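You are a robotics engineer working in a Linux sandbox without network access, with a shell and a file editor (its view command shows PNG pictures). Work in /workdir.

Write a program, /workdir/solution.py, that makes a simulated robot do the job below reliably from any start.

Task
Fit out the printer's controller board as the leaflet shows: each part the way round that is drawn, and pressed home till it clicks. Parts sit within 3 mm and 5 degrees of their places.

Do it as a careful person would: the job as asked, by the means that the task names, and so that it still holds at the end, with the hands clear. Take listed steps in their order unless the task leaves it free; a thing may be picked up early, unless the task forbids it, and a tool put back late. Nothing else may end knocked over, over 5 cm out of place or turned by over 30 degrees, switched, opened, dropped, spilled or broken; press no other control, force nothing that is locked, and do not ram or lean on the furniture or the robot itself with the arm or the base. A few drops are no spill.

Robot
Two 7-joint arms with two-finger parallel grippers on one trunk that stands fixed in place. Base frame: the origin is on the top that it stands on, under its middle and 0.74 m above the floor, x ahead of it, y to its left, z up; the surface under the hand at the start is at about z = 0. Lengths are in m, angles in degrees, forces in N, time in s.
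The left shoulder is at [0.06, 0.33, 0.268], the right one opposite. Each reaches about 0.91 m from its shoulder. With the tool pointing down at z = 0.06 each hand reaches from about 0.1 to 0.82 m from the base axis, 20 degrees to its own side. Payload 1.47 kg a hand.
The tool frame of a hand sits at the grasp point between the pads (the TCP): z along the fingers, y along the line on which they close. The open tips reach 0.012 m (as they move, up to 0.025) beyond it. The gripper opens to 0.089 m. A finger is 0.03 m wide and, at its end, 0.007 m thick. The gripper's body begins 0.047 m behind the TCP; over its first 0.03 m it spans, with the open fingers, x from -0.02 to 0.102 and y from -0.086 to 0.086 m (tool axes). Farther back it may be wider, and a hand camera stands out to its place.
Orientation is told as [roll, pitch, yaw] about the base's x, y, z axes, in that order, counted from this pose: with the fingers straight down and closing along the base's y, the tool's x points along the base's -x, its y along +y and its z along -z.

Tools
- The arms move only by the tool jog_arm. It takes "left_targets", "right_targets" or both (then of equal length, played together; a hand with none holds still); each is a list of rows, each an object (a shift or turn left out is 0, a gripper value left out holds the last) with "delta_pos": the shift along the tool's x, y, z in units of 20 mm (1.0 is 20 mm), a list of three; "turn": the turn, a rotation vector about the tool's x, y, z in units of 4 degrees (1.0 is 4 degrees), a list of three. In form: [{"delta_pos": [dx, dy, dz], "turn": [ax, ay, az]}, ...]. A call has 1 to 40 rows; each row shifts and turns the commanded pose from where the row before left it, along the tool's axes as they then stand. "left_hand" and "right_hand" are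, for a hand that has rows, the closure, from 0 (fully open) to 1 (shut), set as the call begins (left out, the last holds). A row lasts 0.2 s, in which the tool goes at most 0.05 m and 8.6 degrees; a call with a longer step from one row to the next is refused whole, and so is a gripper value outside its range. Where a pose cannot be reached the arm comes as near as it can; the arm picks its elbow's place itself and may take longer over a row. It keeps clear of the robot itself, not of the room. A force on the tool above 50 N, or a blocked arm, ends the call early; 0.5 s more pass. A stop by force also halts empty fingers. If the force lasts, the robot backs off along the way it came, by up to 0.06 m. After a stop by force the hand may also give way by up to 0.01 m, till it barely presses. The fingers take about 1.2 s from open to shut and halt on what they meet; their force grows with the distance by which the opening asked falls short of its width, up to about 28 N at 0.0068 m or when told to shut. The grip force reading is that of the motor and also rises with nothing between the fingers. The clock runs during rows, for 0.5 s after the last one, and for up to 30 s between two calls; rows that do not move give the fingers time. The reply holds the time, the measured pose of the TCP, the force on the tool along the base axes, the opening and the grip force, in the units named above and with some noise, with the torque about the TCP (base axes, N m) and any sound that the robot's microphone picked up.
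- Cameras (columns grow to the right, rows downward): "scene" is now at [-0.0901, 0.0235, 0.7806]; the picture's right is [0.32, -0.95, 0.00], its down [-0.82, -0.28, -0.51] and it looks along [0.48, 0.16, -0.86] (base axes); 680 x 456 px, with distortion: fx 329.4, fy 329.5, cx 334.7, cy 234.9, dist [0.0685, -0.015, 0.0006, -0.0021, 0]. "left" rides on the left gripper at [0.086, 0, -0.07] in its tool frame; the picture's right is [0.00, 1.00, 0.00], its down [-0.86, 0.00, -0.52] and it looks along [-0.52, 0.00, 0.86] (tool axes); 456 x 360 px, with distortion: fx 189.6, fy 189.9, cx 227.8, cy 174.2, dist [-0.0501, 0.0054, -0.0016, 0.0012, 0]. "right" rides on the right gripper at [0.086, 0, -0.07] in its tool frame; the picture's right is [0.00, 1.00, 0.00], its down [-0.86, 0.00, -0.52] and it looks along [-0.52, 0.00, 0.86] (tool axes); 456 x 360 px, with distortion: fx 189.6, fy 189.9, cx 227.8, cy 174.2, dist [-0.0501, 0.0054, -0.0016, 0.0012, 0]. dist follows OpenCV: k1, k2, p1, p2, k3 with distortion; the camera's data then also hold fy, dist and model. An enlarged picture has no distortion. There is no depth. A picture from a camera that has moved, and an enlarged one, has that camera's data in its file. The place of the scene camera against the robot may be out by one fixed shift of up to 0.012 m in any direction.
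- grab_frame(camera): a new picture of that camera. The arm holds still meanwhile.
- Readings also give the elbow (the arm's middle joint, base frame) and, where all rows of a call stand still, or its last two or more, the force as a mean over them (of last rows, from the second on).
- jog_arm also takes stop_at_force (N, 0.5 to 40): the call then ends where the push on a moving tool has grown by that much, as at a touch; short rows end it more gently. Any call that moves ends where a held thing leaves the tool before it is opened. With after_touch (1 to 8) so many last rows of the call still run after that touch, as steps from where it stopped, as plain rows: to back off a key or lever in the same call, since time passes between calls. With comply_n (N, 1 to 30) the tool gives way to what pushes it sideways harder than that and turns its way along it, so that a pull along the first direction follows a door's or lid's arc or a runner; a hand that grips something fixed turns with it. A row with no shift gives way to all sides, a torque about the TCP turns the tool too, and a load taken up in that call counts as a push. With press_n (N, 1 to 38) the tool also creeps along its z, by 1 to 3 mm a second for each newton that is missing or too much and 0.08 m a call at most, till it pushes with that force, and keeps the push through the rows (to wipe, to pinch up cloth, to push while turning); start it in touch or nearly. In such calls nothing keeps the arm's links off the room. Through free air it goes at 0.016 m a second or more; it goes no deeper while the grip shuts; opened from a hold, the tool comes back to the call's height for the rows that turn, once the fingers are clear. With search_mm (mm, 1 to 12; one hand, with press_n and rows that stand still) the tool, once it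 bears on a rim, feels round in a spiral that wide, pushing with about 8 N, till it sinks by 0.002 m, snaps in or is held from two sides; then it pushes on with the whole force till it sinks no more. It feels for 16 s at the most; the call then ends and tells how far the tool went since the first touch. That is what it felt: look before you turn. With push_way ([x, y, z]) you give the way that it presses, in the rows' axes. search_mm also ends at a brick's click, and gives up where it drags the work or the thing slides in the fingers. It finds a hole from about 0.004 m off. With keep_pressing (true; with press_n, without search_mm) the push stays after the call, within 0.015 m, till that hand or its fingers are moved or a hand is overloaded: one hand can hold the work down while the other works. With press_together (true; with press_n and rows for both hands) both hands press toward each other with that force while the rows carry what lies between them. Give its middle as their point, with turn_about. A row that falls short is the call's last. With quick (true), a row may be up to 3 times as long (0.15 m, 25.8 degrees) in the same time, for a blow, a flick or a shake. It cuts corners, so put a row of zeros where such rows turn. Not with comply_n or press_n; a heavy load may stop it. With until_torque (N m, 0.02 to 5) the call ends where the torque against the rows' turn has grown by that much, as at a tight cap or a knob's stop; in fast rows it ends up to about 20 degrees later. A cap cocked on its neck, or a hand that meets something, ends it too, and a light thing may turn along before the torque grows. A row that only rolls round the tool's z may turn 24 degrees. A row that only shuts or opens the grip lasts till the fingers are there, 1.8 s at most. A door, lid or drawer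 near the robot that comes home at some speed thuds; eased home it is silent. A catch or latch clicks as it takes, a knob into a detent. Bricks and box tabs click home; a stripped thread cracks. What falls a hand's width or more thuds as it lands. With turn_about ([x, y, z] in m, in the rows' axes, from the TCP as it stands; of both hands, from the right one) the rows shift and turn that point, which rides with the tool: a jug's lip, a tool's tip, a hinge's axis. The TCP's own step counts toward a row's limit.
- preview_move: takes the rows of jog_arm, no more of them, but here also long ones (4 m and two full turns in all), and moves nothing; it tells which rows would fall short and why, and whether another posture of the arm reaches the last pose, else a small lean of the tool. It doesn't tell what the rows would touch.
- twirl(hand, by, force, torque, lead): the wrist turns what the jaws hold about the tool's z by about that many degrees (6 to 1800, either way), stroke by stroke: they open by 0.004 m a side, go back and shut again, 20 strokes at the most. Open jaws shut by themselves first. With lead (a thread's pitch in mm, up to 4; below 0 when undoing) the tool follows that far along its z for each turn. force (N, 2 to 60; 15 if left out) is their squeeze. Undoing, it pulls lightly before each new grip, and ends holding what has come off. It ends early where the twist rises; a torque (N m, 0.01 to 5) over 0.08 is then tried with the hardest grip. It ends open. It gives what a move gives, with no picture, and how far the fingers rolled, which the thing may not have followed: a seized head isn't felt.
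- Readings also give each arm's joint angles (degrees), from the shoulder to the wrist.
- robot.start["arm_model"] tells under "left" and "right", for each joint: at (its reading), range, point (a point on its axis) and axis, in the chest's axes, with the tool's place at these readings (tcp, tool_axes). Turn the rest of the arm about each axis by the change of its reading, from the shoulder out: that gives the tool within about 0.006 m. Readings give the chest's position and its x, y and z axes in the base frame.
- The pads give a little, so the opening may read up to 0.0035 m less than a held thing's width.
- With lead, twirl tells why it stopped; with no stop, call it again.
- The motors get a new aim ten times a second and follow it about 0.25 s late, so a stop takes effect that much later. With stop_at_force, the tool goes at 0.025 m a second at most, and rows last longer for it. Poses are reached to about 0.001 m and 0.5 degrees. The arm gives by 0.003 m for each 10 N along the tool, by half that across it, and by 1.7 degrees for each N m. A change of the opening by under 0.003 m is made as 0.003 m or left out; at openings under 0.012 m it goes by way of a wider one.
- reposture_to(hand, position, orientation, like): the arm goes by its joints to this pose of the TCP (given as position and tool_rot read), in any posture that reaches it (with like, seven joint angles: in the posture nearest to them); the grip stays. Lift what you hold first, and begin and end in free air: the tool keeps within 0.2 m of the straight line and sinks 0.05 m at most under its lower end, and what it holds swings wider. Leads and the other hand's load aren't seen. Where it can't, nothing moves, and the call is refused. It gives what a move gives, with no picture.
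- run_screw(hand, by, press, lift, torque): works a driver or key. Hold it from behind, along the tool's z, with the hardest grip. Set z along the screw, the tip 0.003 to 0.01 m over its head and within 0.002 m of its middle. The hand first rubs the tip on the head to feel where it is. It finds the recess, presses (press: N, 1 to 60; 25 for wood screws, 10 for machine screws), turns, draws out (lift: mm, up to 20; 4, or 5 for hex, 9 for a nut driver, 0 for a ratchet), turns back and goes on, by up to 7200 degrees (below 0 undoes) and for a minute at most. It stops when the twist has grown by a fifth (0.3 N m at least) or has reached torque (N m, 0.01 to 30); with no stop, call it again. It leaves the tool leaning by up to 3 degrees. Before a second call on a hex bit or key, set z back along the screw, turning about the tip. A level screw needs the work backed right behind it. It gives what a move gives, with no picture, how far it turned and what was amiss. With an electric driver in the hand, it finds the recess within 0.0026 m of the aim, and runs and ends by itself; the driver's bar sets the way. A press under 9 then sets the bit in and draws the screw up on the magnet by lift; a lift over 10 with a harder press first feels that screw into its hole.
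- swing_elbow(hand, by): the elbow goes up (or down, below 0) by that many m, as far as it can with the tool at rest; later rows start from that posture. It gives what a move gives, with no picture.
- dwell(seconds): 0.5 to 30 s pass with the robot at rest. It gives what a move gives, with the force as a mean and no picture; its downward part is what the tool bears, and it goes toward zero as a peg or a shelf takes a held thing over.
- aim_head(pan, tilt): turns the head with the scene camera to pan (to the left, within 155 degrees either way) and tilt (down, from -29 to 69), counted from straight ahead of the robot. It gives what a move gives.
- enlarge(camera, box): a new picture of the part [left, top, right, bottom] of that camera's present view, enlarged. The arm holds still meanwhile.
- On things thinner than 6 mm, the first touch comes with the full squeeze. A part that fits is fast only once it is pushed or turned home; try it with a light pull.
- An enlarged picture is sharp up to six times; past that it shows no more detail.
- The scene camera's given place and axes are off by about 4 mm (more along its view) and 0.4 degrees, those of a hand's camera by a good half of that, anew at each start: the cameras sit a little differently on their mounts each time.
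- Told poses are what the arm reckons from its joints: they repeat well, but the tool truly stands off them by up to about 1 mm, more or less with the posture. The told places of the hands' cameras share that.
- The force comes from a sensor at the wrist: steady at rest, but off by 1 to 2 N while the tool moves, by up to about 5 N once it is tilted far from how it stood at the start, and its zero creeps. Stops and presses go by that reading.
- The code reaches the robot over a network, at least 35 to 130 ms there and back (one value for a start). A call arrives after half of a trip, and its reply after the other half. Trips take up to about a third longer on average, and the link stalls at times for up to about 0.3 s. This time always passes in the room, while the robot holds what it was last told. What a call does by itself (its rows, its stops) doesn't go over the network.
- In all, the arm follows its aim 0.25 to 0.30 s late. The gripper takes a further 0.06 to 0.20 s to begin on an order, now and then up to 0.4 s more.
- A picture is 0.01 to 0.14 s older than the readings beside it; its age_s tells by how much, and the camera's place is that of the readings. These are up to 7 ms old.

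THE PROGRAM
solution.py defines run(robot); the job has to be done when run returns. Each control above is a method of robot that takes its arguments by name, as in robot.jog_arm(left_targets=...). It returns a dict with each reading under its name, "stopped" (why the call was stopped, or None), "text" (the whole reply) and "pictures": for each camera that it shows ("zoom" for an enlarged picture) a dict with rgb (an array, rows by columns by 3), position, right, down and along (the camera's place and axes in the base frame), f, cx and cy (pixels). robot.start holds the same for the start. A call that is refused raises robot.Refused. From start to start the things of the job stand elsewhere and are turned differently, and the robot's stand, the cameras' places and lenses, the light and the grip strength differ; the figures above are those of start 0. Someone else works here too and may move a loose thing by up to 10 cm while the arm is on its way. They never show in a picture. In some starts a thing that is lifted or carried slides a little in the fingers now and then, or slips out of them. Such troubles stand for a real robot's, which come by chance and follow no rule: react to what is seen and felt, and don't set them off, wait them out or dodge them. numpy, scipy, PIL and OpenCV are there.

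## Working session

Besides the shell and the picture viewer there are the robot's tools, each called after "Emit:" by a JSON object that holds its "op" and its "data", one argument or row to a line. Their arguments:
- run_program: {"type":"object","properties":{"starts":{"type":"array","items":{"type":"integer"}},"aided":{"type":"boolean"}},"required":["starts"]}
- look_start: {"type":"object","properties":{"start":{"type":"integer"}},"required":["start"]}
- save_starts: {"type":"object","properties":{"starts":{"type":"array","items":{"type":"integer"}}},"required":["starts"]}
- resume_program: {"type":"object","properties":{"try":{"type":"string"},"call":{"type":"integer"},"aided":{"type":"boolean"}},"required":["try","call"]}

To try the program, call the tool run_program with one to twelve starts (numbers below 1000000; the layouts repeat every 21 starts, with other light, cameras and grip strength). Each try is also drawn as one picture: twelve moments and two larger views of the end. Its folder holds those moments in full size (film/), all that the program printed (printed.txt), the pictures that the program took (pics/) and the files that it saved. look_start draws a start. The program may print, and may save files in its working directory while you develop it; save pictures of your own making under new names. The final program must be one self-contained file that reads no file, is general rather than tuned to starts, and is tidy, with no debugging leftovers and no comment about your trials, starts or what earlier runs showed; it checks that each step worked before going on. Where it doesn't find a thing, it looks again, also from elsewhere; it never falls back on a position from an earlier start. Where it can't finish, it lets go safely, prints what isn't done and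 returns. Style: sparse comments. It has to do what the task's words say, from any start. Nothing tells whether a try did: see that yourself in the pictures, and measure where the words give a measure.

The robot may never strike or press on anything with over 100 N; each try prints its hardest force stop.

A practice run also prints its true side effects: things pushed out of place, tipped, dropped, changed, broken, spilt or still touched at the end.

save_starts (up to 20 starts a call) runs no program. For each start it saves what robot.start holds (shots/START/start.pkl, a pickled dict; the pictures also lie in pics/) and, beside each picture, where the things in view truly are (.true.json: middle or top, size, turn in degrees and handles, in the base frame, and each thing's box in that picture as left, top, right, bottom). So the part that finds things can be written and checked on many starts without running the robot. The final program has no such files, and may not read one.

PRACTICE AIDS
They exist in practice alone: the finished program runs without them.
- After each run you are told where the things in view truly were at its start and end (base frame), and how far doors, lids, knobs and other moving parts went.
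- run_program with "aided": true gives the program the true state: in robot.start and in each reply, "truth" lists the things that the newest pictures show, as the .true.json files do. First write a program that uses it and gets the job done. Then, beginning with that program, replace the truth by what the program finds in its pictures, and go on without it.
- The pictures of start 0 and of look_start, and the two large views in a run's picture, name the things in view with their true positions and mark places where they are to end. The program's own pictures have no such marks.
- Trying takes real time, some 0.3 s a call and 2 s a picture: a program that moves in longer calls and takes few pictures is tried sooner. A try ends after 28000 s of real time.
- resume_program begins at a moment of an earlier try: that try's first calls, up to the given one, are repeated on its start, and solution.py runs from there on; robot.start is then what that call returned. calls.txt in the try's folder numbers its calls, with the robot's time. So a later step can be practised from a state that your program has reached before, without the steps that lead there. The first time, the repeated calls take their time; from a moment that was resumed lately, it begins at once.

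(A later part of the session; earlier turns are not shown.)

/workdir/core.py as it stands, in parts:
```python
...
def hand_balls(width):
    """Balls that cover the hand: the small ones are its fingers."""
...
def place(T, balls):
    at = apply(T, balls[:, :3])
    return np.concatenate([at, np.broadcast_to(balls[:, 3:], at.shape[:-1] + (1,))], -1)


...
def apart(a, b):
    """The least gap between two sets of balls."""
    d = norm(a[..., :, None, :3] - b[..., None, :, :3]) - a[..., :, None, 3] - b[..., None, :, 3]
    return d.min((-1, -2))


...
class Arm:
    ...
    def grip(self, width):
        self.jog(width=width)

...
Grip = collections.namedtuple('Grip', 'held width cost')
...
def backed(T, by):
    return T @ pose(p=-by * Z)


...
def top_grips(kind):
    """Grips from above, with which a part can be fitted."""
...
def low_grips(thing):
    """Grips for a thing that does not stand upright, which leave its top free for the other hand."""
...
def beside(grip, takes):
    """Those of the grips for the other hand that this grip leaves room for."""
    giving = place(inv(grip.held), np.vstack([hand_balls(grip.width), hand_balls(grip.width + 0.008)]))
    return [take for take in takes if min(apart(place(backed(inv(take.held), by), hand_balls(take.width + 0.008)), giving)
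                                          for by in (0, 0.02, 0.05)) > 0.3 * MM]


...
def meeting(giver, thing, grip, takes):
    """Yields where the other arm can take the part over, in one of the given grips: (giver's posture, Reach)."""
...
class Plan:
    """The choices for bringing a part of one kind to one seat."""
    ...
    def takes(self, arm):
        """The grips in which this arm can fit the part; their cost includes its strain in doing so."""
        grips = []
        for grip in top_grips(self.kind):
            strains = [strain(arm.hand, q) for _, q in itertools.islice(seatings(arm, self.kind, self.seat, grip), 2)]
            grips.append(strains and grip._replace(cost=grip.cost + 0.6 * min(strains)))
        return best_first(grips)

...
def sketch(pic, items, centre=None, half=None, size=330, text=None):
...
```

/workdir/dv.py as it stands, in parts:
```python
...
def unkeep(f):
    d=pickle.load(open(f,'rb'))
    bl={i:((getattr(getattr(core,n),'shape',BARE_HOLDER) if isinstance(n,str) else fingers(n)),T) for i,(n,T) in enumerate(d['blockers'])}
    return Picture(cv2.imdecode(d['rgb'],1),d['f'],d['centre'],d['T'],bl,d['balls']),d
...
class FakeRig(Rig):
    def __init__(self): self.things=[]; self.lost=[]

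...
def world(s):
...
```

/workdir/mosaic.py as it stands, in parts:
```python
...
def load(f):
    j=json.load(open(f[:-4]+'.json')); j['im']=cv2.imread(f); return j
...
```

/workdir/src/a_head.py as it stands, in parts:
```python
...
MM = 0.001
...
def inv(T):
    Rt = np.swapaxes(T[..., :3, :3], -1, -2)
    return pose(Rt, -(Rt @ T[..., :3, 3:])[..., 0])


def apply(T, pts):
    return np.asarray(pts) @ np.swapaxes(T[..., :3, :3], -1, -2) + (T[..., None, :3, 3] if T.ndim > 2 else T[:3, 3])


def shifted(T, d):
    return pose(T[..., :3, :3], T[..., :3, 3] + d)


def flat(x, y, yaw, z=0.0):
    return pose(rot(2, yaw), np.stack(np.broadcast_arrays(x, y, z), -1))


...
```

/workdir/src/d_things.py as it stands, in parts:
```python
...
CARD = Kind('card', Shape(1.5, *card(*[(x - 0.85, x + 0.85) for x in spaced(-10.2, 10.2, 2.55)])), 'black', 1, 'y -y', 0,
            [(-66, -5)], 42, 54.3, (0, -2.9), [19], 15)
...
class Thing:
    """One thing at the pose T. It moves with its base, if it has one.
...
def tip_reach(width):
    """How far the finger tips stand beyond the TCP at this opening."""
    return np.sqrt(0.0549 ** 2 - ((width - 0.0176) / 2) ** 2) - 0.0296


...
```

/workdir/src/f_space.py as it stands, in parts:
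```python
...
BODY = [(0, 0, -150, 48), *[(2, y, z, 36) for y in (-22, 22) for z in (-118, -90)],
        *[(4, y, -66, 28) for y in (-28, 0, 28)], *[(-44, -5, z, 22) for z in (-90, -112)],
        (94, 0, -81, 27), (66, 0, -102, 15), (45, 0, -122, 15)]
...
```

```bash
cd /workdir && sed -i 's/self.lost=\[\]/self.phantoms=[]; self.last_seen={}/' dv.py && cat > t60.py <<'EOF'
from dv import *
ims=[]
for n in ('k0287_held_card','k0293_held_card','k0296_held_card'):
    pic,d=unkeep(f'runs/031_start5/{n}.pkl')
    T=d['tool']@d['held']
    ims.append(sketch(pic,[],apply(T,CARD.shape.middle),0.025,400,n))
    ims.append(sketch(pic,[(CARD.shape,T)],apply(T,CARD.shape.middle),0.025,400))
cv2.imwrite('tmp/a60.png',np.vstack([np.hstack(ims[0::2]),np.hstack(ims[1::2])]))
EOF
OMP_NUM_THREADS=1 python t60.py; cat src/e_vision.py
```

```text
# ---------------------------------------------------------------- vision

def ramp(v, lo, hi):
    return np.clip((v - lo) / (hi - lo), 0, 1)


def tints_of(rgb):
    """How much each pixel speaks for each colour, from -1 to 1."""
    rgb = rgb.astype(np.float32)
    top, low = (functools.reduce(pick, cv2.split(rgb)) for pick in (np.maximum, np.minimum))
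    plain = rgb[(top - low < 0.2 * top) & (top > 60)]
    grey = np.median(plain, 0) if len(plain) > 0.15 * top.size else np.full(3, 130, np.float32)
    rgb = rgb * (grey.mean() / grey)
    hue, sat, top = cv2.split(cv2.cvtColor(rgb, cv2.COLOR_RGB2HSV))
    vivid, light = ramp(sat * top / (top + 25), 0.08, 0.28), top / grey.mean()
    glare = ramp(light, 1.05, 1.15) * ramp(top, 190, 240) * (1 - vivid)
    out = [2 * vivid * ramp(180 - np.abs(np.abs(hue - h) - 180), 1.5 * w, 0.7 * w) - 1 + 0.9 * glare for h, w in HUES.values()]
    out.append(2 * ramp(light, 0.75, 0.45) * ramp(sat * top, 45, 22) - 1)
    bright = min(1.25, 250 / grey.mean())
    out.append((1 - vivid) * (ramp(light, 1.02, max(bright, 1.1)) + 0.9) - 0.9 - 0.8 * ramp(light, 0.6, 0.35))
    out.append(0.6 * ramp(np.abs(np.log(light + 1e-3)), 0.12, 0.4) * (1 - vivid) - 0.8 * vivid)
    out.append(out[-1] - 1.2 * ramp(light, 0.55, 0.35))
    out.append(1.3 * ramp(sat, 0.04, 0.14) * ramp(np.abs(hue - 125), 60, 40) - 0.3 + 0.3 * glare)
    return np.array(out, np.float32)


class Picture:
    """A pinhole picture, with the things that may block the view in it."""

    def __init__(self, rgb, f, centre, T, blockers, balls):
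        self.rgb, self.f, self.centre, self.T = rgb, f, np.array(centre, float), T
        self.blockers, self.balls = blockers, balls
        self.eye, self.size, self.cues = T[:3, 3], np.array(rgb.shape[1::-1]), None

    def of(self, *things):
        """The picture as a view of these things, which then do not count as blocking it."""
        others = {key: blocker for key, blocker in self.blockers.items() if key not in things}
        return Picture(self.rgb, self.f, self.centre, self.T, others, self.balls)

    def project(self, pts):
        c = (pts - self.eye) @ self.T[:3, :3]
        return c[..., :2] / np.maximum(c[..., 2:], 1e-3) * self.f + self.centre

    def ground(self, uv, z=0.0):
        ray = np.concatenate([(uv - self.centre) / self.f, np.ones_like(uv[..., :1])], -1) @ self.T[:3, :3].T
        return self.eye + ray * (z - self.eye[2]) / np.minimum(ray[..., 2:], -1e-3)

    def pixel(self, point):
        """The size of a pixel at that point."""
        return max((point - self.eye) @ self.T[:3, 2], 0.02) / self.f

    def framed(self, pts, border=1):
        uv = self.project(pts)
        return ((uv > border) & (uv < self.size - 1 - border)).all(-1)

    def shows(self, pts, border=1):
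        keep = self.framed(pts, border)
        if len(self.balls):
            to, way = self.balls[:, :3] - self.eye, unit(pts - self.eye)
            along = np.clip(way @ to.T, 0, norm(pts - self.eye)[:, None])
            keep &= ((to ** 2).sum(1) - 2 * along * (way @ to.T) + along ** 2 > self.balls[:, 3] ** 2).all(1)
        for shape, T in self.blockers.values():
            local = apply(inv(T), np.vstack([pts[keep], self.eye]))
            keep[keep] = ~shape.hides(local[:-1], local[-1])
        return keep

    def window(self, point, reach, pixel):
        """The surroundings of a point, at no finer a scale than the given pixel size."""
        half = 1.25 * reach / self.pixel(point) + 4
        lo = np.clip(self.project(point) - half, 0, self.size - 8).astype(int)
        hi = np.clip(self.project(point) + half, lo + 8, self.size).astype(int)
        k = min(1.0, self.pixel(point) / pixel)
        k = max(k, 6 / (hi - lo).min())
        rgb = cv2.resize(self.rgb[lo[1]:hi[1], lo[0]:hi[0]], None, fx=k, fy=k, interpolation=cv2.INTER_AREA)
        ray = unit(point - self.eye)

        def off_line(p):
            return norm(p - self.eye - ray * np.clip((p - self.eye) @ ray, 0, norm(point - self.eye))[..., None])

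        near = {key: (shape, T) for key, (shape, T) in self.blockers.items()
                if off_line(apply(T, shape.middle)) < shape.radius + reach}
        balls = self.balls[off_line(self.balls[:, :3]) < self.balls[:, 3] + reach]
        return Picture(rgb, self.f * k, (self.centre - lo + 0.5) * k - 0.5, self.T, near, balls)

    def evidence(self):
        """The colour maps, then maps of the edges that run in each of eight directions."""
        if self.cues is None:
            soft = cv2.GaussianBlur(self.rgb.astype(np.float32), (0, 0), 0.6)
            gx, gy = cv2.Sobel(soft, -1, 1, 0) / 8, cv2.Sobel(soft, -1, 0, 1) / 8
            level = 0.035 * cv2.blur(soft.max(2), (5, 5)) + 2.5
            edges = []
            for a in np.arange(8) * np.pi / 8:
                across, along = norm(gx * np.cos(a) + gy * np.sin(a)), norm(gy * np.cos(a) - gx * np.sin(a))
                g = np.maximum(across - along, 0) / level
                edges.append(g * g / (1 + g * g))
            edges = [e - 0.7 * cv2.blur(e, (9, 9)) - 0.08 for e in edges]
            self.cues = np.pad(np.concatenate([tints_of(self.rgb), np.array(edges, np.float32)]), ((0, 0), (1, 1), (1, 1)))
        return self.cues

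    def blank(self, level):
        """Wipes the evidence wherever the view of the plane at that height is blocked."""
        cells = np.maximum(self.size // 3, 1)
        uv = (grid(np.arange(cells[1]), np.arange(cells[0]))[:, ::-1] + 0.5) * self.size / cells - 0.5
        clear = np.float32(self.shows(self.ground(uv, level), -1)).reshape(cells[::-1])
        self.evidence()[:, 1:-1, 1:-1] *= cv2.resize(clear, self.rgb.shape[1::-1])

    def outline(self, shape, T):
        """The visible edge points of a shape, where they fall in the picture, and the normals there."""
        pts, way = shape.outline(apply(inv(T), self.eye))
        pts, way = apply(T, pts), way @ T[:3, :3].T
        uv = self.project(pts)
        run = (self.project(pts + way * 1e-4) - uv) / 1e-4 * self.pixel(apply(T, shape.middle))
        return pts, uv, unit(run)[:, ::-1] * (1, -1), np.minimum(norm(run), 1)


def samples(pic, shape, T):
    """Points of the shape that face the camera, the map of evidence that each is read from, and their weights."""
    pts, _, normal, length = pic.outline(shape, T)
    spots, area, colour = shape.surface(apply(inv(T), pic.eye))
    way = np.round(np.arctan2(normal[:, 1], normal[:, 0]) / np.pi * 8).astype(int) % 8 + len(COLOURS)
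    weight = np.r_[length * shape.step / shape.radius / 6, area / shape.radius ** 2 / 1.5]
    return np.vstack([pts, apply(T, spots)]), np.r_[way, colour], weight


def read(pic, pts, layer, shifts=np.zeros((1, 3))):
    R = pic.T[:3, :3].astype(np.float32)
    c = (np.float32(pts - pic.eye) @ R).T[:, None] + (np.float32(shifts) @ R).T[:, :, None]
    u, v = (np.clip(c[i] / np.maximum(c[2], 1e-3) * pic.f + (pic.centre[i] + 1.5), 0, pic.size[i] + 1).astype(np.int32)
            for i in (0, 1))
    cues = pic.evidence()
    return cues.take((np.int32(layer) * cues.shape[1] + v) * cues.shape[2] + u)


def rate(pic, shape, T):
    """How well the picture bears out the shape at T, and how much of it is in view."""
    pts, layer, weight = samples(pic, shape, T)
    clear = pic.shows(pts)
    return read(pic, pts[clear], layer[clear])[0] @ weight[clear], weight[clear].sum() / (weight.sum() + 1e-9)


def slide(pic, shape, T, shifts):
    """The best rating of the shape among the shifts, and the pose; a few points sift out the hopeless ones first."""
    pts, layer, weight = samples(pic, shape, T)
    for count, keep in ((40, len(shifts) // 5), (160, 30)):
        if len(shifts) > 150:
            few = np.searchsorted(np.cumsum(weight), spaced(0, weight.sum(), weight.sum() / count))
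            shifts = shifts[np.argpartition(-read(pic, pts[few], layer[few], shifts).sum(1), keep)[:keep]]
    marks = read(pic, pts, layer, shifts) @ weight
    return marks.max(), shifted(T, shifts[marks.argmax()])


def fit(views, T, spread, slack, prior=None):
    """Pulls a shape's edges onto those in the pictures, from up to slack away; views are (picture, shape).

    spread is a 6 x n basis of the likely errors of the prior pose: shifts and turns about the shape's middle.
    Returns the pose and the share of the visible edges that were found in the last view.
    """
    prior = T if prior is None else prior
    pivot, found = views[0][1].middle, 0.0
    for shrink in (1, 1, 0.7, 0.5, 0.35, 0.25, 0.25):
        mid = apply(T, pivot)
        rows, misses, weights = [], [], []
        for pic, shape in views:
            pts, uv, normal, length = pic.outline(shape, T)
            keep, found = pic.shows(pts) & (length > 0.3), 0.0
            if keep.sum() < 8:
                continue
            pts, uv, normal = pts[keep], uv[keep], normal[keep]
            depth = (pts - pic.eye) @ pic.T[:3, 2]
            width = max(slack * shrink / pic.pixel(mid), 1.0)
            miss, trust = nearest_edges(pic, uv, normal, width)
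            pull = np.c_[normal, -((uv - pic.centre) * normal).sum(1) / pic.f] @ pic.T[:3, :3].T
            rows.append(np.c_[pull, np.cross(pts - mid, pull)] @ spread)
            misses.append(miss * depth / pic.f)
            noise = np.hypot(0.25 * MM, 0.8 * pic.pixel(mid)) * max(1, len(pts) / 40) ** 0.5
            weights.append(trust / (1 + (miss / width * 1.5) ** 2) ** 2 / noise ** 2)
            found = np.mean((trust > 0.3) & (np.abs(miss) < max(1.0, 0.3 * MM / pic.pixel(mid))))
        if not rows:
            break
        J, miss, w = np.vstack(rows), np.concatenate(misses), np.concatenate(weights)
        off = np.r_[mid - apply(prior, pivot), Rotation.from_matrix(T[:3, :3] @ prior[:3, :3].T).as_rotvec()]
        step = spread @ np.linalg.solve((J.T * w) @ J + np.eye(J.shape[1]), (J.T * w) @ miss - np.linalg.pinv(spread) @ off)
        R = Rotation.from_rotvec(step[3:]).as_matrix()
        T = pose(R, mid + step[:3] - R @ mid) @ T
    return T, found


def nearest_edges(pic, uv, normal, width):
    """For each point, how far along its normal the likeliest edge lies (pixels), and how clear that is."""
    t = np.arange(-np.ceil(2 * width) - 2, np.ceil(2 * width) + 2.1, 0.5)
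    strip = 0
    for aside in (-1, 0, 1):
        at = np.float32((uv + aside * normal[:, ::-1] * (1, -1))[:, None] + t[:, None] * normal[:, None])
        strip = strip + cv2.remap(pic.rgb, at, None, cv2.INTER_LINEAR, borderMode=cv2.BORDER_REPLICATE) / np.float32(3)
    g = norm(strip[:, 3:] - strip[:, :-3]) / (0.06 * (strip[:, 3:] + strip[:, :-3]).max(2) + 6)
    t = (t[3:] + t[:-3])[1:-1] / 2
    before, peak, after = g[:, :-2], g[:, 1:-1], g[:, 2:]
    clear = peak ** 2 / (1 + peak ** 2) * (peak >= before) * (peak > after)
    pick = np.arange(len(uv)), np.argmax(clear * peak ** 0.3 * np.exp(-0.5 * (t / width) ** 2), 1)
    fine = 0.25 * (after - before)[pick] / np.maximum((2 * peak - before - after)[pick], 1e-6)
    return t[pick[1]] + np.clip(fine, -0.25, 0.25), clear[pick]


def doubt(shift, turn, R=np.eye(3)):
    """A basis for fit: likely shifts (mm) along and turns (degrees) about the axes R."""
    S = np.kron(np.eye(2), R) * np.r_[np.multiply(shift, MM), np.radians(turn)]
    return S[:, norm(S.T) > 0]


def shortlist(pic, shape, guesses, shifts, keep, step=0.0):
    """The best few distinct poses among the guesses and their shifts, which are a step apart."""
    mid = apply(guesses[0], shape.middle)
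    view = pic.window(mid, shape.radius + norm(shifts).max(), 0.75 * max(step, shape.step))
    view.blank(mid[2])
    best = []
    for _, T in sorted((slide(view, shape, T, shifts) for T in guesses), key=lambda t: -t[0]):
        if len(best) < keep and all(angle(T, S) > 15 or gap(T, S) > shape.radius / 2 for S in best):
            best.append(T)
    return best


def refine(pic, shape, T, spread):
    """The pose fitted to the picture: (rating, pose, share seen)."""
    view = pic.window(apply(T, shape.middle), shape.radius + 3 * shape.step, 0.3 * shape.step)
    T = fit([(view, shape)], T, spread, shape.step)[0]
    mark, seen = rate(view, shape, T)
    return mark, T, seen


def likeness(pic, kind, T):
    """How well the picture bears out both the outline and the colours of a part at T: about 0.3 if it is there, else near 0."""
    shape = kind.bulk
    view = pic.window(apply(T, shape.middle), shape.radius + 3 * shape.step, 0.3 * shape.step)
    pts, layer, weight = samples(view, shape, T)
    clear, edge, marks = weight * view.shows(pts), layer >= len(COLOURS), read(view, pts, layer)[0]
    edges, colours, chief = (marks[some] @ clear[some] / (clear[some].sum() + 1e-9)
                             for some in (edge, ~edge, np.isin(layer, [COLOURS.index(name) for name in (kind.colour, 'ivory')])))
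    return max(edges, 0) * ramp(colours + chief, -1.4, 1.2) * ramp(clear.sum() / weight.sum(), 0.2, 0.8)


def swung(T, shape, turns):
    """The pose turned about the shape's middle by rotation vectors (degrees)."""
    mid = apply(T, shape.middle)
    return pose(Rotation.from_rotvec(turns, degrees=True).as_matrix(), mid) @ shifted(T, -mid)


def spun(T, shape, yaws):
    return swung(T, shape, np.outer(yaws, Z))


def stitch(pics):
    """One picture from tiles that were taken from one place."""
    f = min(p.f for p in pics)
    lo = np.min([-p.centre * f / p.f for p in pics], 0)
    hi = np.max([(p.size - 1 - p.centre) * f / p.f for p in pics], 0)
    rgb = np.zeros((*(hi - lo).astype(int)[::-1], 3), np.uint8)
    rgb[:] = np.median(pics[len(pics) // 2].rgb, (0, 1))
    for p in pics:
        k = f / p.f
        cv2.warpAffine(p.rgb, np.c_[k * np.eye(2), -k * p.centre - lo], rgb.shape[1::-1], rgb, borderMode=cv2.BORDER_TRANSPARENT)
    return Picture(rgb, f, -lo, pics[0].T, pics[0].blockers, pics[0].balls)


def disc_of_shifts(radius, step):
    n = max(0, np.ceil(radius / step))
    shifts = grid(*[np.arange(-n, n + 1) * step] * 2, [0])
    return shifts[norm(shifts) < max(radius, 0) + 0.7 * step]


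def turned(kind, at, rests, step):
    """All the ways in which a thing may lie at a place, told apart to about that step."""
    turn = 360 / kind.turns if all(rest[2, 2] > 0.9 for rest in rests) else 360
    yaws = np.linspace(0, turn, int(turn / np.degrees(1.8 * step / kind.shape.radius)) + 1, endpoint=False)
    return np.concatenate([flat(at[0], at[1], yaws, at[2]) @ rest for rest in rests])


def locate(pic, kind, at, radius, rests, keep=4):
    """Searches the table around a place for a thing of this kind: (rating, pose, share seen)."""
    shape = kind.shape
    step = max(0.9 * shape.rough.step, 1.2 * pic.pixel(at))
    starts = shortlist(pic, shape.rough, turned(kind, at, rests, step), disc_of_shifts(radius, step), keep)
    if shape.rough is not shape:
        near = disc_of_shifts(1.2 * step, 0.9 * shape.step)
        starts = [shortlist(pic, shape, spun(T, shape, (-5, -2.5, 0, 2.5, 5)), near, 1)[0] for T in starts]
    spread = doubt((5, 5, 0.5 + pic.pixel(at) / MM), (0.5, 0.5, 10))
    return max((refine(pic, shape, T, spread) for T in starts), key=lambda t: t[0])


def sweep(pic, kind, at, radius):
    """Searches a wide stretch of the table for one of the large things: (rating, pose, share seen)."""
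    rough = kind.shape.rough
    shifts = grid(*[spaced(-0.17, 0.17, rough.step)] * 2, [0])
    tiles = [p for p in disc_of_shifts(radius - 0.15, 0.33) + at if pic.framed(p, -0.2 / pic.pixel(p))]
    found = [T for p in tiles for T in shortlist(pic, rough, turned(kind, p, kind.usual, rough.step), shifts, 2)]
    found.sort(key=lambda T: -refine(pic, rough, T, doubt((5, 5, 2), (0, 0, 10)))[0])
    return max((locate(pic, kind, apply(T, rough.middle) * (1, 1, 0), 0.06, kind.usual, 2) for T in found[:3]),
               key=lambda t: t[0], default=(0, None, 0))


def comb(pic, kind, at, half, keep):
    """The likeliest poses of a part that lies on any of its sides in a square around a place."""
    step = max(kind.bulk.rough.step, min(0.0022, half / 10))
    shifts = grid(*[spaced(-half, half, step)] * 2, [0])
    return shortlist(pic, kind.bulk.rough, turned(kind, at, kind.sides, 1.3 * step), shifts, keep, step)


def tumble(pic, shape, starts):
    """Tips, turns and shifts rough poses, ever more finely, to where they match the picture best."""
    for form, by in ((shape.rough, 22), (shape.rough, 13), (shape.rough, 7), (shape, 3))[:3 + (shape.rough is not shape)]:
        step, range_ = max(form.step, 0.0016), norm(apply(starts[0], shape.middle) - pic.eye)
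        nearer = np.arange(-1, 2) * step * range_ / shape.radius if shape.rough is not shape else [0]
        shifts = grid(*[np.arange(-3, 4) * 0.7 * step] * 2, nearer) @ pic.T[:3, :3].T
        guesses = np.concatenate([swung(T, shape, by * grid(*[(0, -1, 1)] * 3)) for T in starts])
        starts = shortlist(pic, form, guesses, shifts, len(starts), step)
    return [refine(pic, shape, T, doubt((3, 3, 3), (8, 8, 8)))[1] for T in starts]


def gauge(pics, kind, at):
    """The pose of a part that lies anyhow near a place, from two views: (likeness, pose)."""
    shape, finds = kind.bulk, []
    for pic, other in (pics, pics[::-1]):
        for T in tumble(pic, shape, comb(pic, kind, at, 0.012 + shape.radius / 3, 8)):
            mid = apply(T, shape.middle)
            depths = np.arange(-0.035, 0.035, 0.001)[:, None] * unit(mid - pic.eye)
            T = slide(other.window(mid, shape.radius + 0.025, 0.75 * shape.step), shape, T, depths)[1]
            views = [(one.window(apply(T, shape.middle), shape.radius + 0.005, 0.25 * shape.step), shape) for one in pics]
            for slack in (1.1, 0.5):
                T = fit(views, T, doubt((3, 3, 3), (8, 8, 8)), slack * shape.step)[0]
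            finds.append((np.mean([likeness(one, kind, T) for one in pics]), T))
    return max(finds, key=lambda find: find[0])


def hints(pic, kind, at, radius):
    """Places on the table, near the given one, where the picture has the colour of this part; the best first."""
    size = np.prod(np.sort(kind.shape.hi - kind.shape.lo)[1:]) ** 0.5
    cell = size / 12
    side = np.arange(-radius - size, radius + size, cell)
    cells = (grid(side, side, [0.036 if kind.colour == 'white' else 0.008]) + at).reshape(len(side), len(side), 3)
    small = pic.window(at, 2 * (radius + size), cell)
    plan = cv2.remap(small.rgb, np.float32(small.project(cells)), None, cv2.INTER_LINEAR, borderMode=cv2.BORDER_REPLICATE)
    tints = ramp(tints_of(plan), -0.1, 1) if kind.colour != 'white' else tints_of(plan) / 2 + 0.5
    if kind.colour == 'white':
        light = np.log(plan.max(2) + np.float32(10))
        speck = cv2.morphologyEx(light, cv2.MORPH_CLOSE, cv2.getStructuringElement(cv2.MORPH_ELLIPSE, (7, 7))) - light
        strength = cv2.GaussianBlur(speck, (0, 0), 1) - 2 * cv2.blur(speck, (25, 25))
    else:
        tint = tints[COLOURS.index(kind.colour)]
        strength = cv2.GaussianBlur(tint, (0, 0), 3) - cv2.GaussianBlur(tint, (0, 0), 12)
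    strength *= ramp(cv2.blur(1 - tints[:len(HUES) + 1].max(0), (37, 37)), 0.25, 0.6)
    top = (strength == cv2.dilate(strength, np.ones((9, 9)))) & (strength > 0.03)
    places = cells[top][np.argsort(-strength[top])]
    places = places[pic.shows(places) & (norm((places - at)[:, :2]) < radius + cell)]
    return places * (1, 1, 0) + at[2] * Z
```

View /workdir/tmp/a60.png

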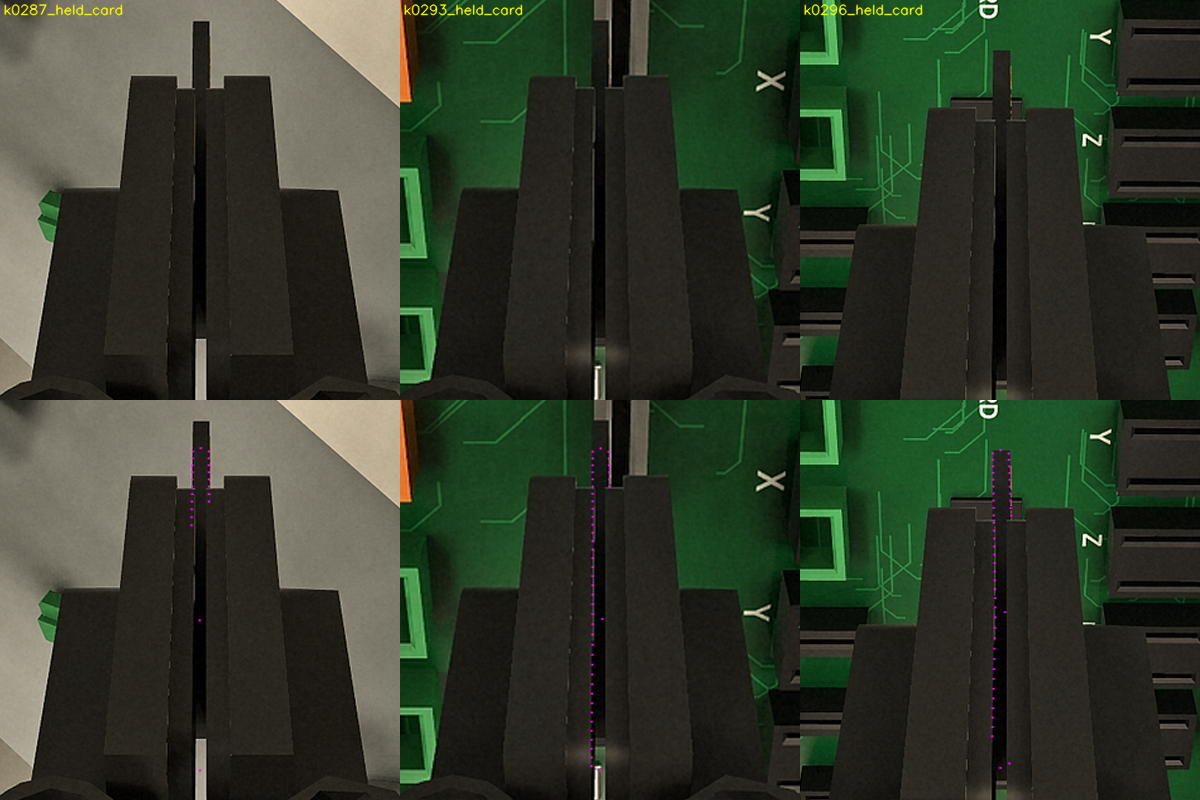

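```bash
cd /workdir && cat > t61.py <<'EOF'
from dv import *
def margin(grip):
    giving = place(inv(grip.held), np.vstack([hand_balls(grip.width), hand_balls(grip.width + 0.008)]))
    return [round(1000*min(apart(place(backed(inv(take.held), by), hand_balls(take.width + 0.008)), giving) for by in (0, 0.02, 0.05)),1) for take in top_grips(CARD)]
th = Thing(CARD, flat(0.3,0,20) @ CARD.rests[0])
for g in low_grips(th):
    tool = inv(g.held); print(np.round(tool[:3,2],2), np.round(apply(tool, tip_reach(g.width)*Z)*1000,1), margin(g))
for f in sorted(glob.glob('runs/031_start5/k*held_card.pkl'))[2:32:2]:
    d=pickle.load(open(f,'rb')); g=Grip(d['held'],0.0241,0); tool=inv(g.held)
    print(f[-20:], np.round(tool[:3,2],2), np.round(apply(tool, tip_reach(g.width)*Z)*1000,1), margin(g))
EOF
OMP_NUM_THREADS=1 python t61.py
```

```text
[-0.   -0.87 -0.5 ] [-0.   6.2 -4.3] [np.float64(1.6), np.float64(1.6), np.float64(1.7), np.float64(1.7), np.float64(1.7), np.float64(1.7)]
[-0.   -0.96 -0.28] [-0.   2.9 -1.5] [np.float64(1.1), np.float64(1.1), np.float64(1.3), np.float64(1.3), np.float64(1.3), np.float64(1.3)]
[-0.   -0.96 -0.28] [ 0.   2.9 -5.5] [np.float64(4.8), np.float64(4.8), np.float64(4.9), np.float64(4.9), np.float64(4.9), np.float64(4.9)]
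[-0.   -0.72  0.69] [ 0.   9.2 16.4] [np.float64(0.3), np.float64(0.3), np.float64(0.8), np.float64(0.8), np.float64(0.8), np.float64(0.8)]
/k0057_held_card.pkl [-0.    0.86 -0.5 ] [-0.  -6.  -3.1] [np.float64(0.3), np.float64(0.3), np.float64(0.4), np.float64(0.5), np.float64(0.5), np.float64(0.4)]
/k0075_held_card.pkl [ 0.    0.86 -0.5 ] [ 0.  -6.  -4.1] [np.float64(1.3), np.float64(1.3), np.float64(1.4), np.float64(1.3), np.float64(1.3), np.float64(1.4)]
/k0090_held_card.pkl [ 0.    0.86 -0.5 ] [ 0.  -6.1 -3.4] [np.float64(0.7), np.float64(0.7), np.float64(0.8), np.float64(0.8), np.float64(0.8), np.float64(0.8)]
/k0108_held_card.pkl [ 0.    0.87 -0.5 ] [ 0.  -6.  -3.4] [np.float64(0.7), np.float64(0.7), np.float64(0.8), np.float64(0.8), np.float64(0.8), np.float64(0.8)]
/k0127_held_card.pkl [-0.    0.86 -0.5 ] [-0.  -5.9 -3.2] [np.float64(0.4), np.float64(0.4), np.float64(0.5), np.float64(0.6), np.float64(0.6), np.float64(0.5)]
/k0148_held_card.pkl [ 0.    0.87 -0.5 ] [ 0.1 -5.9 -3.6] [np.float64(0.8), np.float64(0.8), np.float64(1.0), np.float64(0.9), np.float64(0.9), np.float64(1.0)]
/k0163_held_card.pkl [-0.    0.87 -0.5 ] [ 0.1 -6.1 -3.7] [np.float64(0.9), np.float64(0.9), np.float64(1.1), np.float64(1.0), np.float64(1.0), np.float64(1.1)]
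/k0179_held_card.pkl [-0.    0.87 -0.5 ] [-0.1 -5.7 -3.9] [np.float64(1.1), np.float64(1.1), np.float64(1.1), np.float64(1.2), np.float64(1.2), np.float64(1.1)]
/k0195_held_card.pkl [-0.    0.87 -0.5 ] [-0.1 -6.1 -3.8] [np.float64(1.1), np.float64(1.1), np.float64(1.1), np.float64(1.2), np.float64(1.2), np.float64(1.1)]
/k0214_held_card.pkl [-0.    0.87 -0.5 ] [ 0.  -6.4 -3.5] [np.float64(0.8), np.float64(0.8), np.float64(1.0), np.float64(0.9), np.float64(0.9), np.float64(1.0)]
/k0229_held_card.pkl [-0.    0.87 -0.5 ] [-0.1 -6.2 -3.3] [np.float64(0.6), np.float64(0.6), np.float64(0.7), np.float64(0.8), np.float64(0.8), np.float64(0.7)]
/k0250_held_card.pkl [-0.    0.87 -0.5 ] [ 0.2 -6.1 -3.6] [np.float64(0.8), np.float64(0.8), np.float64(1.2), np.float64(0.8), np.float64(0.8), np.float64(1.2)]
/k0274_held_card.pkl [-0.    0.87 -0.5 ] [-0.1 -6.2 -4.3] [np.float64(1.6), np.float64(1.6), np.float64(1.6), np.float64(1.7), np.float64(1.7), np.float64(1.6)]
/k0287_held_card.pkl [ 0. -0. -1.] [-7.  -0.  18.8] [np.float64(-88.7), np.float64(-88.7), np.float64(-95.5), np.float64(-81.7), np.float64(-81.7), np.float64(-95.5)]
/k0293_held_card.pkl [-0.01  0.01 -1.  ] [-7.1 -0.2 18.8] [np.float64(-89.8), np.float64(-89.8), np.float64(-94.2), np.float64(-82.9), np.float64(-82.9), np.float64(-94.2)]
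```

```bash
cd /workdir && cat > t62.py <<'EOF'
from dv import *
rig=world(5)
plan=Plan(rig,CARD,CARD.seats[0])
th = Thing(CARD, flat(0.3,0,20) @ CARD.rests[0])
for g in low_grips(th):
    tool = inv(g.held); out=[]
    for arm in rig.arms:
        for dz in (0,0.7,1.2):
            g2=Grip(inv(shifted(tool,dz*MM*Z)),0.0241,0)
            t=time.time(); out.append(len(list(itertools.islice(meeting(arm,th,g2,plan.takes(arm.other)),10))))
    print(np.round(tool[:3,2],2), np.round(apply(tool, tip_reach(g.width)*Z)*1000,1), out)
for f in sorted(glob.glob('runs/031_start5/k*held_card.pkl'))[2:16:2]:
    d=pickle.load(open(f,'rb')); g=Grip(d['held'],0.0241,0)
    print(f[-20:], [len(list(itertools.islice(meeting(arm,th,g,plan.takes(arm.other)),10))) for arm in rig.arms])
EOF
OMP_NUM_THREADS=1 timeout 550 python t62.py
```

```text
[-0.   -0.87 -0.5 ] [-0.   6.2 -4.3] [10, 10, 10, 10, 10, 10]
[-0.   -0.96 -0.28] [-0.   2.9 -1.5] [10, 10, 10, 10, 10, 10]
[-0.   -0.96 -0.28] [ 0.   2.9 -5.5] [10, 10, 10, 10, 10, 10]
[-0.   -0.72  0.69] [ 0.   9.2 16.4] [10, 10, 0, 10, 10, 0]
/k0057_held_card.pkl [0, 0]
/k0075_held_card.pkl [0, 0]
/k0090_held_card.pkl [0, 0]
/k0108_held_card.pkl [10, 10]
/k0127_held_card.pkl [0, 0]
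/k0148_held_card.pkl [10, 10]
/k0163_held_card.pkl [10, 10]
```

```bash
cd /workdir && cat > t63.py <<'EOF'
from dv import *
rig=world(5)
plan=Plan(rig,CARD,CARD.seats[0])
th = Thing(CARD, flat(0.3,0,20) @ CARD.rests[0])
giver=rig.arms[1]; taker=giver.other
for n in ('0075','0090','0108'):
    d=pickle.load(open(f'runs/031_start5/k{n}_held_card.pkl','rb')); grip=Grip(d['held'],0.0241,0)
    print(n, np.round(inv(grip.held)[:3,:3],3).tolist())
    takes=beside(grip,plan.takes(taker)); print(len(plan.takes(taker)),len(takes))
    body=hand_balls(0.03)[:len(BODY)]
    for take in takes:
        print([round(1000*apart(place(backed(inv(take.held),by),hand_balls(take.width+0.008)), place(inv(grip.held),body)),1) for by in np.linspace(0,0.07,5)])
EOF
OMP_NUM_THREADS=1 timeout 550 python t63.py; sed -n 80,204p src/f_space.py
```

```text
0075 [[0.0, -1.0, 0.0], [-0.503, 0.0, 0.865], [-0.865, -0.001, -0.503]]
6 6
[np.float64(4.5), np.float64(4.3), np.float64(11.4), np.float64(23.1), np.float64(37.3)]
[np.float64(4.5), np.float64(4.3), np.float64(11.4), np.float64(23.1), np.float64(37.3)]
[np.float64(5.0), np.float64(4.7), np.float64(11.7), np.float64(23.4), np.float64(37.5)]
[np.float64(4.7), np.float64(4.5), np.float64(11.5), np.float64(23.3), np.float64(37.4)]
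[np.float64(4.7), np.float64(4.5), np.float64(11.5), np.float64(23.3), np.float64(37.4)]
[np.float64(5.0), np.float64(4.7), np.float64(11.7), np.float64(23.4), np.float64(37.5)]
0090 [[0.001, -1.0, 0.002], [-0.502, 0.001, 0.865], [-0.865, -0.002, -0.502]]
6 6
[np.float64(4.9), np.float64(4.4), np.float64(11.3), np.float64(22.9), np.float64(36.9)]
[np.float64(4.9), np.float64(4.4), np.float64(11.3), np.float64(22.9), np.float64(36.9)]
[np.float64(5.3), np.float64(4.8), np.float64(11.6), np.float64(23.1), np.float64(37.1)]
[np.float64(5.1), np.float64(4.6), np.float64(11.4), np.float64(23.0), np.float64(37.0)]
[np.float64(5.1), np.float64(4.6), np.float64(11.4), np.float64(23.0), np.float64(37.0)]
[np.float64(5.3), np.float64(4.8), np.float64(11.6), np.float64(23.1), np.float64(37.1)]
0108 [[0.0, -1.0, 0.0], [-0.499, -0.0, 0.867], [-0.867, -0.0, -0.499]]
6 6
[np.float64(5.1), np.float64(4.7), np.float64(11.6), np.float64(23.2), np.float64(37.3)]
[np.float64(5.1), np.float64(4.7), np.float64(11.6), np.float64(23.2), np.float64(37.3)]
[np.float64(5.5), np.float64(5.1), np.float64(12.0), np.float64(23.5), np.float64(37.5)]
[np.float64(5.3), np.float64(4.9), np.float64(11.7), np.float64(23.3), np.float64(37.4)]
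[np.float64(5.3), np.float64(4.9), np.float64(11.7), np.float64(23.3), np.float64(37.4)]
[np.float64(5.5), np.float64(5.1), np.float64(12.0), np.float64(23.5), np.float64(37.5)]
        self.boxes = inv(np.array([T @ pose(p=np.add(lo, hi) / 2) for T, lo, hi in boxes]))
        self.half = np.array([np.subtract(hi, lo) / 2 for _, lo, hi in boxes])
        self.sides = rot(2, np.arange(0, 360, 15.0))[:, :, 0]
        self.hull = (np.array(area) @ self.sides.T).max(0)

    def inside(self, p):
        return (self.hull - p @ self.sides.T).min(-1)

    def room(self, balls, table=True):
        """How much room the balls have, up to about 0.1 m; without table, the small ones may touch that."""
        p, r = balls[..., :3], balls[..., 3]
        spots = p.reshape(-1, 3)
        mid, reach = (spots.min(0) + spots.max(0)) / 2, norm(np.ptp(spots, axis=0)) / 2 + r.max() + 0.1
        d = np.minimum(self.inside(p) + 0.24, np.where(table | (r > 0.01), p[..., 2], 1.0))
        near = norm(np.maximum(np.abs(self.boxes[:, :3, :3] @ mid + self.boxes[:, :3, 3]) - self.half, 0)) < reach
        if near.any():
            local = (p @ self.boxes[near, :3, :3].reshape(-1, 3).T).reshape(*r.shape, -1, 3) + self.boxes[near, :3, 3]
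            d = np.minimum(d, norm(np.maximum(np.abs(local) - self.half[near], 0)).min(-1))
        near = self.balls[norm(self.balls[:, :3] - mid) - self.balls[:, 3] < reach]
        return np.minimum((d - r).min(-1), apart(balls, near) if len(near) else 1.0)

    def hand_room(self, T, width, table=True):
        balls = hand_balls(width)
        balls[:, 3] += np.where(balls[:, 3] > 0.01, 4 * MM, 0)
        balls = place(T, balls)
        return np.minimum(self.room(balls, table), apart(balls, self.column) - 5 * MM)

    def arm_room(self, q, extra):
        """The room of the links, and of the hand (extra: its balls) against its own arm."""
        links, hand = arm_balls(self.hand, q), place(forward(self.hand, q), extra)
        own = np.minimum(apart(links[..., 12:, :], self.column), apart(links[..., 14:, :], links[..., :4, :]))
        return np.min([self.room(links) - 0.015, own - 0.01, apart(hand, links[..., :13, :]) - 0.01], 0)

    def stance(self, path, near, width):
        """The easiest clear postures along tool poses, leaning to those near a given one; None if there are none."""
        qs = postures(self.hand, path[0], margin=9)
        for q in self.barred:
            qs = qs[np.abs(qs - q).max(1) > 30]
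        if not len(qs):
            return None
        qs = qs[np.argsort(strain(self.hand, qs) + norm(qs - near) / 250)]
        body = hand_balls(width)[:len(BODY)]
        for some in np.array_split(qs, len(qs) // 24 + 1):
            for q in some[self.arm_room(some, body) > 0.004][::4]:
                along = self.along(q, path, width)
                if along is not None:
                    return along
        return None

    def along(self, q, path, width):
        """The postures along tool poses from a given one, if they are clear; else None."""
        qs = follow(self.hand, q, path)
        return qs if qs is not None and self.arm_room(qs, hand_balls(width)[:len(BODY)]).min() > 0 else None

    def route(self, start, goal, balls, rng, shunned=(), margin=0.03, low=False):
        """Postures to pass, in straight joint moves, on a clear way from one to the other; None if none is found.

        It keeps away from the middles of the shunned moves. A low way keeps the tool near the table and over the work area.
        """
        tools = forward(self.hand, np.array([start, goal]))[:, :3, 3]
        ceiling, border = tools[:, 2].max() + 0.15, min(self.inside(tools).min(), 0) - 0.07

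        def room(q):
            T = forward(self.hand, q)
            hand, tool = place(T, balls), T[..., :3, 3]
            high = (hand[..., 2] - hand[..., 3]).min(-1) - 0.05
            if low:
                high = np.min([high, ceiling - tool[..., 2], self.inside(tool) - border], 0)
            for a, b in shunned:
                high = np.where(norm(q - (a + b) / 2) < 0.35 * norm(b - a), -1, high)
            return np.min([self.arm_room(q, balls) + 0.02, self.room(hand), apart(hand, self.column), high], 0)

        def free(a, b):
            f = np.linspace(0, 1, int(np.abs(b - a).max() / 3) + 2)[:, None]
            qs = a + f * (b - a)
            need = np.minimum(margin, np.min([ends[i] + np.abs(qs - q).max(1) / 3000 for i, q in enumerate((start, goal))], 0))
            return all((room(qs[i::4]) > need[i::4]).all() for i in range(min(4, len(qs))))

        ends = np.minimum(room(np.array([start, goal])), margin) - 0.004
        if free(start, goal):
            return [goal]
        mix = rng.random((600 if low else 300, 2)) ** (1, 5 if low else 1.5)
        vias = start + mix[:, :1] * (goal - start)
        vias[:, [1, 3, 5]] += mix[:, 1:] * (PARK - vias)[:, [1, 3, 5]]
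        vias = np.clip(vias + rng.normal(0, 40, vias.shape) * rng.random((len(vias), 1)), LOW + 12, HIGH - 12)
        vias = vias[np.argsort(norm(vias - start) + norm(vias - goal))]
        vias = vias[room(vias) > margin + 0.01]
        for via in vias[:50]:
            if free(start, via) and free(via, goal):
                return [via, goal]
        trees = [[start]], [[goal]]
        for i in range((150 if low else 500) if len(vias) else 0):
            aim = vias[rng.integers(len(vias))] + rng.normal(0, 25, 7)
            path = min(trees[i % 2], key=lambda path: norm(path[-1] - aim))
            via = np.clip(path[-1] + unit(aim - path[-1]) * rng.uniform(8, 50), LOW + 10, HIGH - 10)
            if free(path[-1], via):
                trees[i % 2].append(path + [via])
                rest = min(trees[1 - i % 2], key=lambda path: norm(path[-1] - via))
                if free(via, rest[-1]):
                    stops, way = (path + [via] + rest[::-1])[::1 - 2 * (i % 2)], []
                    while len(stops) > 1:
                        stops = stops[next((j for j in range(len(stops) - 1, 1, -1) if free(stops[0], stops[j])), 1):]
                        way.append(stops[0])
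                    return way
        return None


def legs(hand, start, goal):
    """Stops along a straight move of the joints, between which the tool stays near a straight line."""
    for count in range(1, 9):
        stops = np.linspace(start, goal, count + 1)
        paths = forward(hand, np.linspace(stops[:-1], stops[1:], 9))[..., :3, 3]
        sag = (np.minimum(paths[0], paths[-1]) - paths)[..., 2].max()
        if norm(paths - np.linspace(paths[0], paths[-1], 9)).max() < 0.12 and sag < 0.03:
            break
    return stops[1:]


def strain(hand, q):
    """How awkward postures are: near the joints' stops, with a low or swung elbow, a wrist bent back, or nearly singular."""
    F = frames(hand, q)
    ease = np.linalg.svd(jacobian(hand, F) / np.repeat([0.3, 1], 3)[:, None], compute_uv=False)[..., -1]
    stops = (((2 * q - LOW - HIGH) / (HIGH - LOW)) ** 8).sum(-1)
    wrist = ramp(q[..., 5], 25, -5) + ramp(np.abs(q[..., 4]), 90, 140) + ramp(q[..., 3], 45, 30)
    return 2 * stops + 0.15 / (ease + 0.02) + 6 * (0.57 - F[3][..., 2, 3]) + (q[..., 2] / 100) ** 2 + 1.5 * wrist
```

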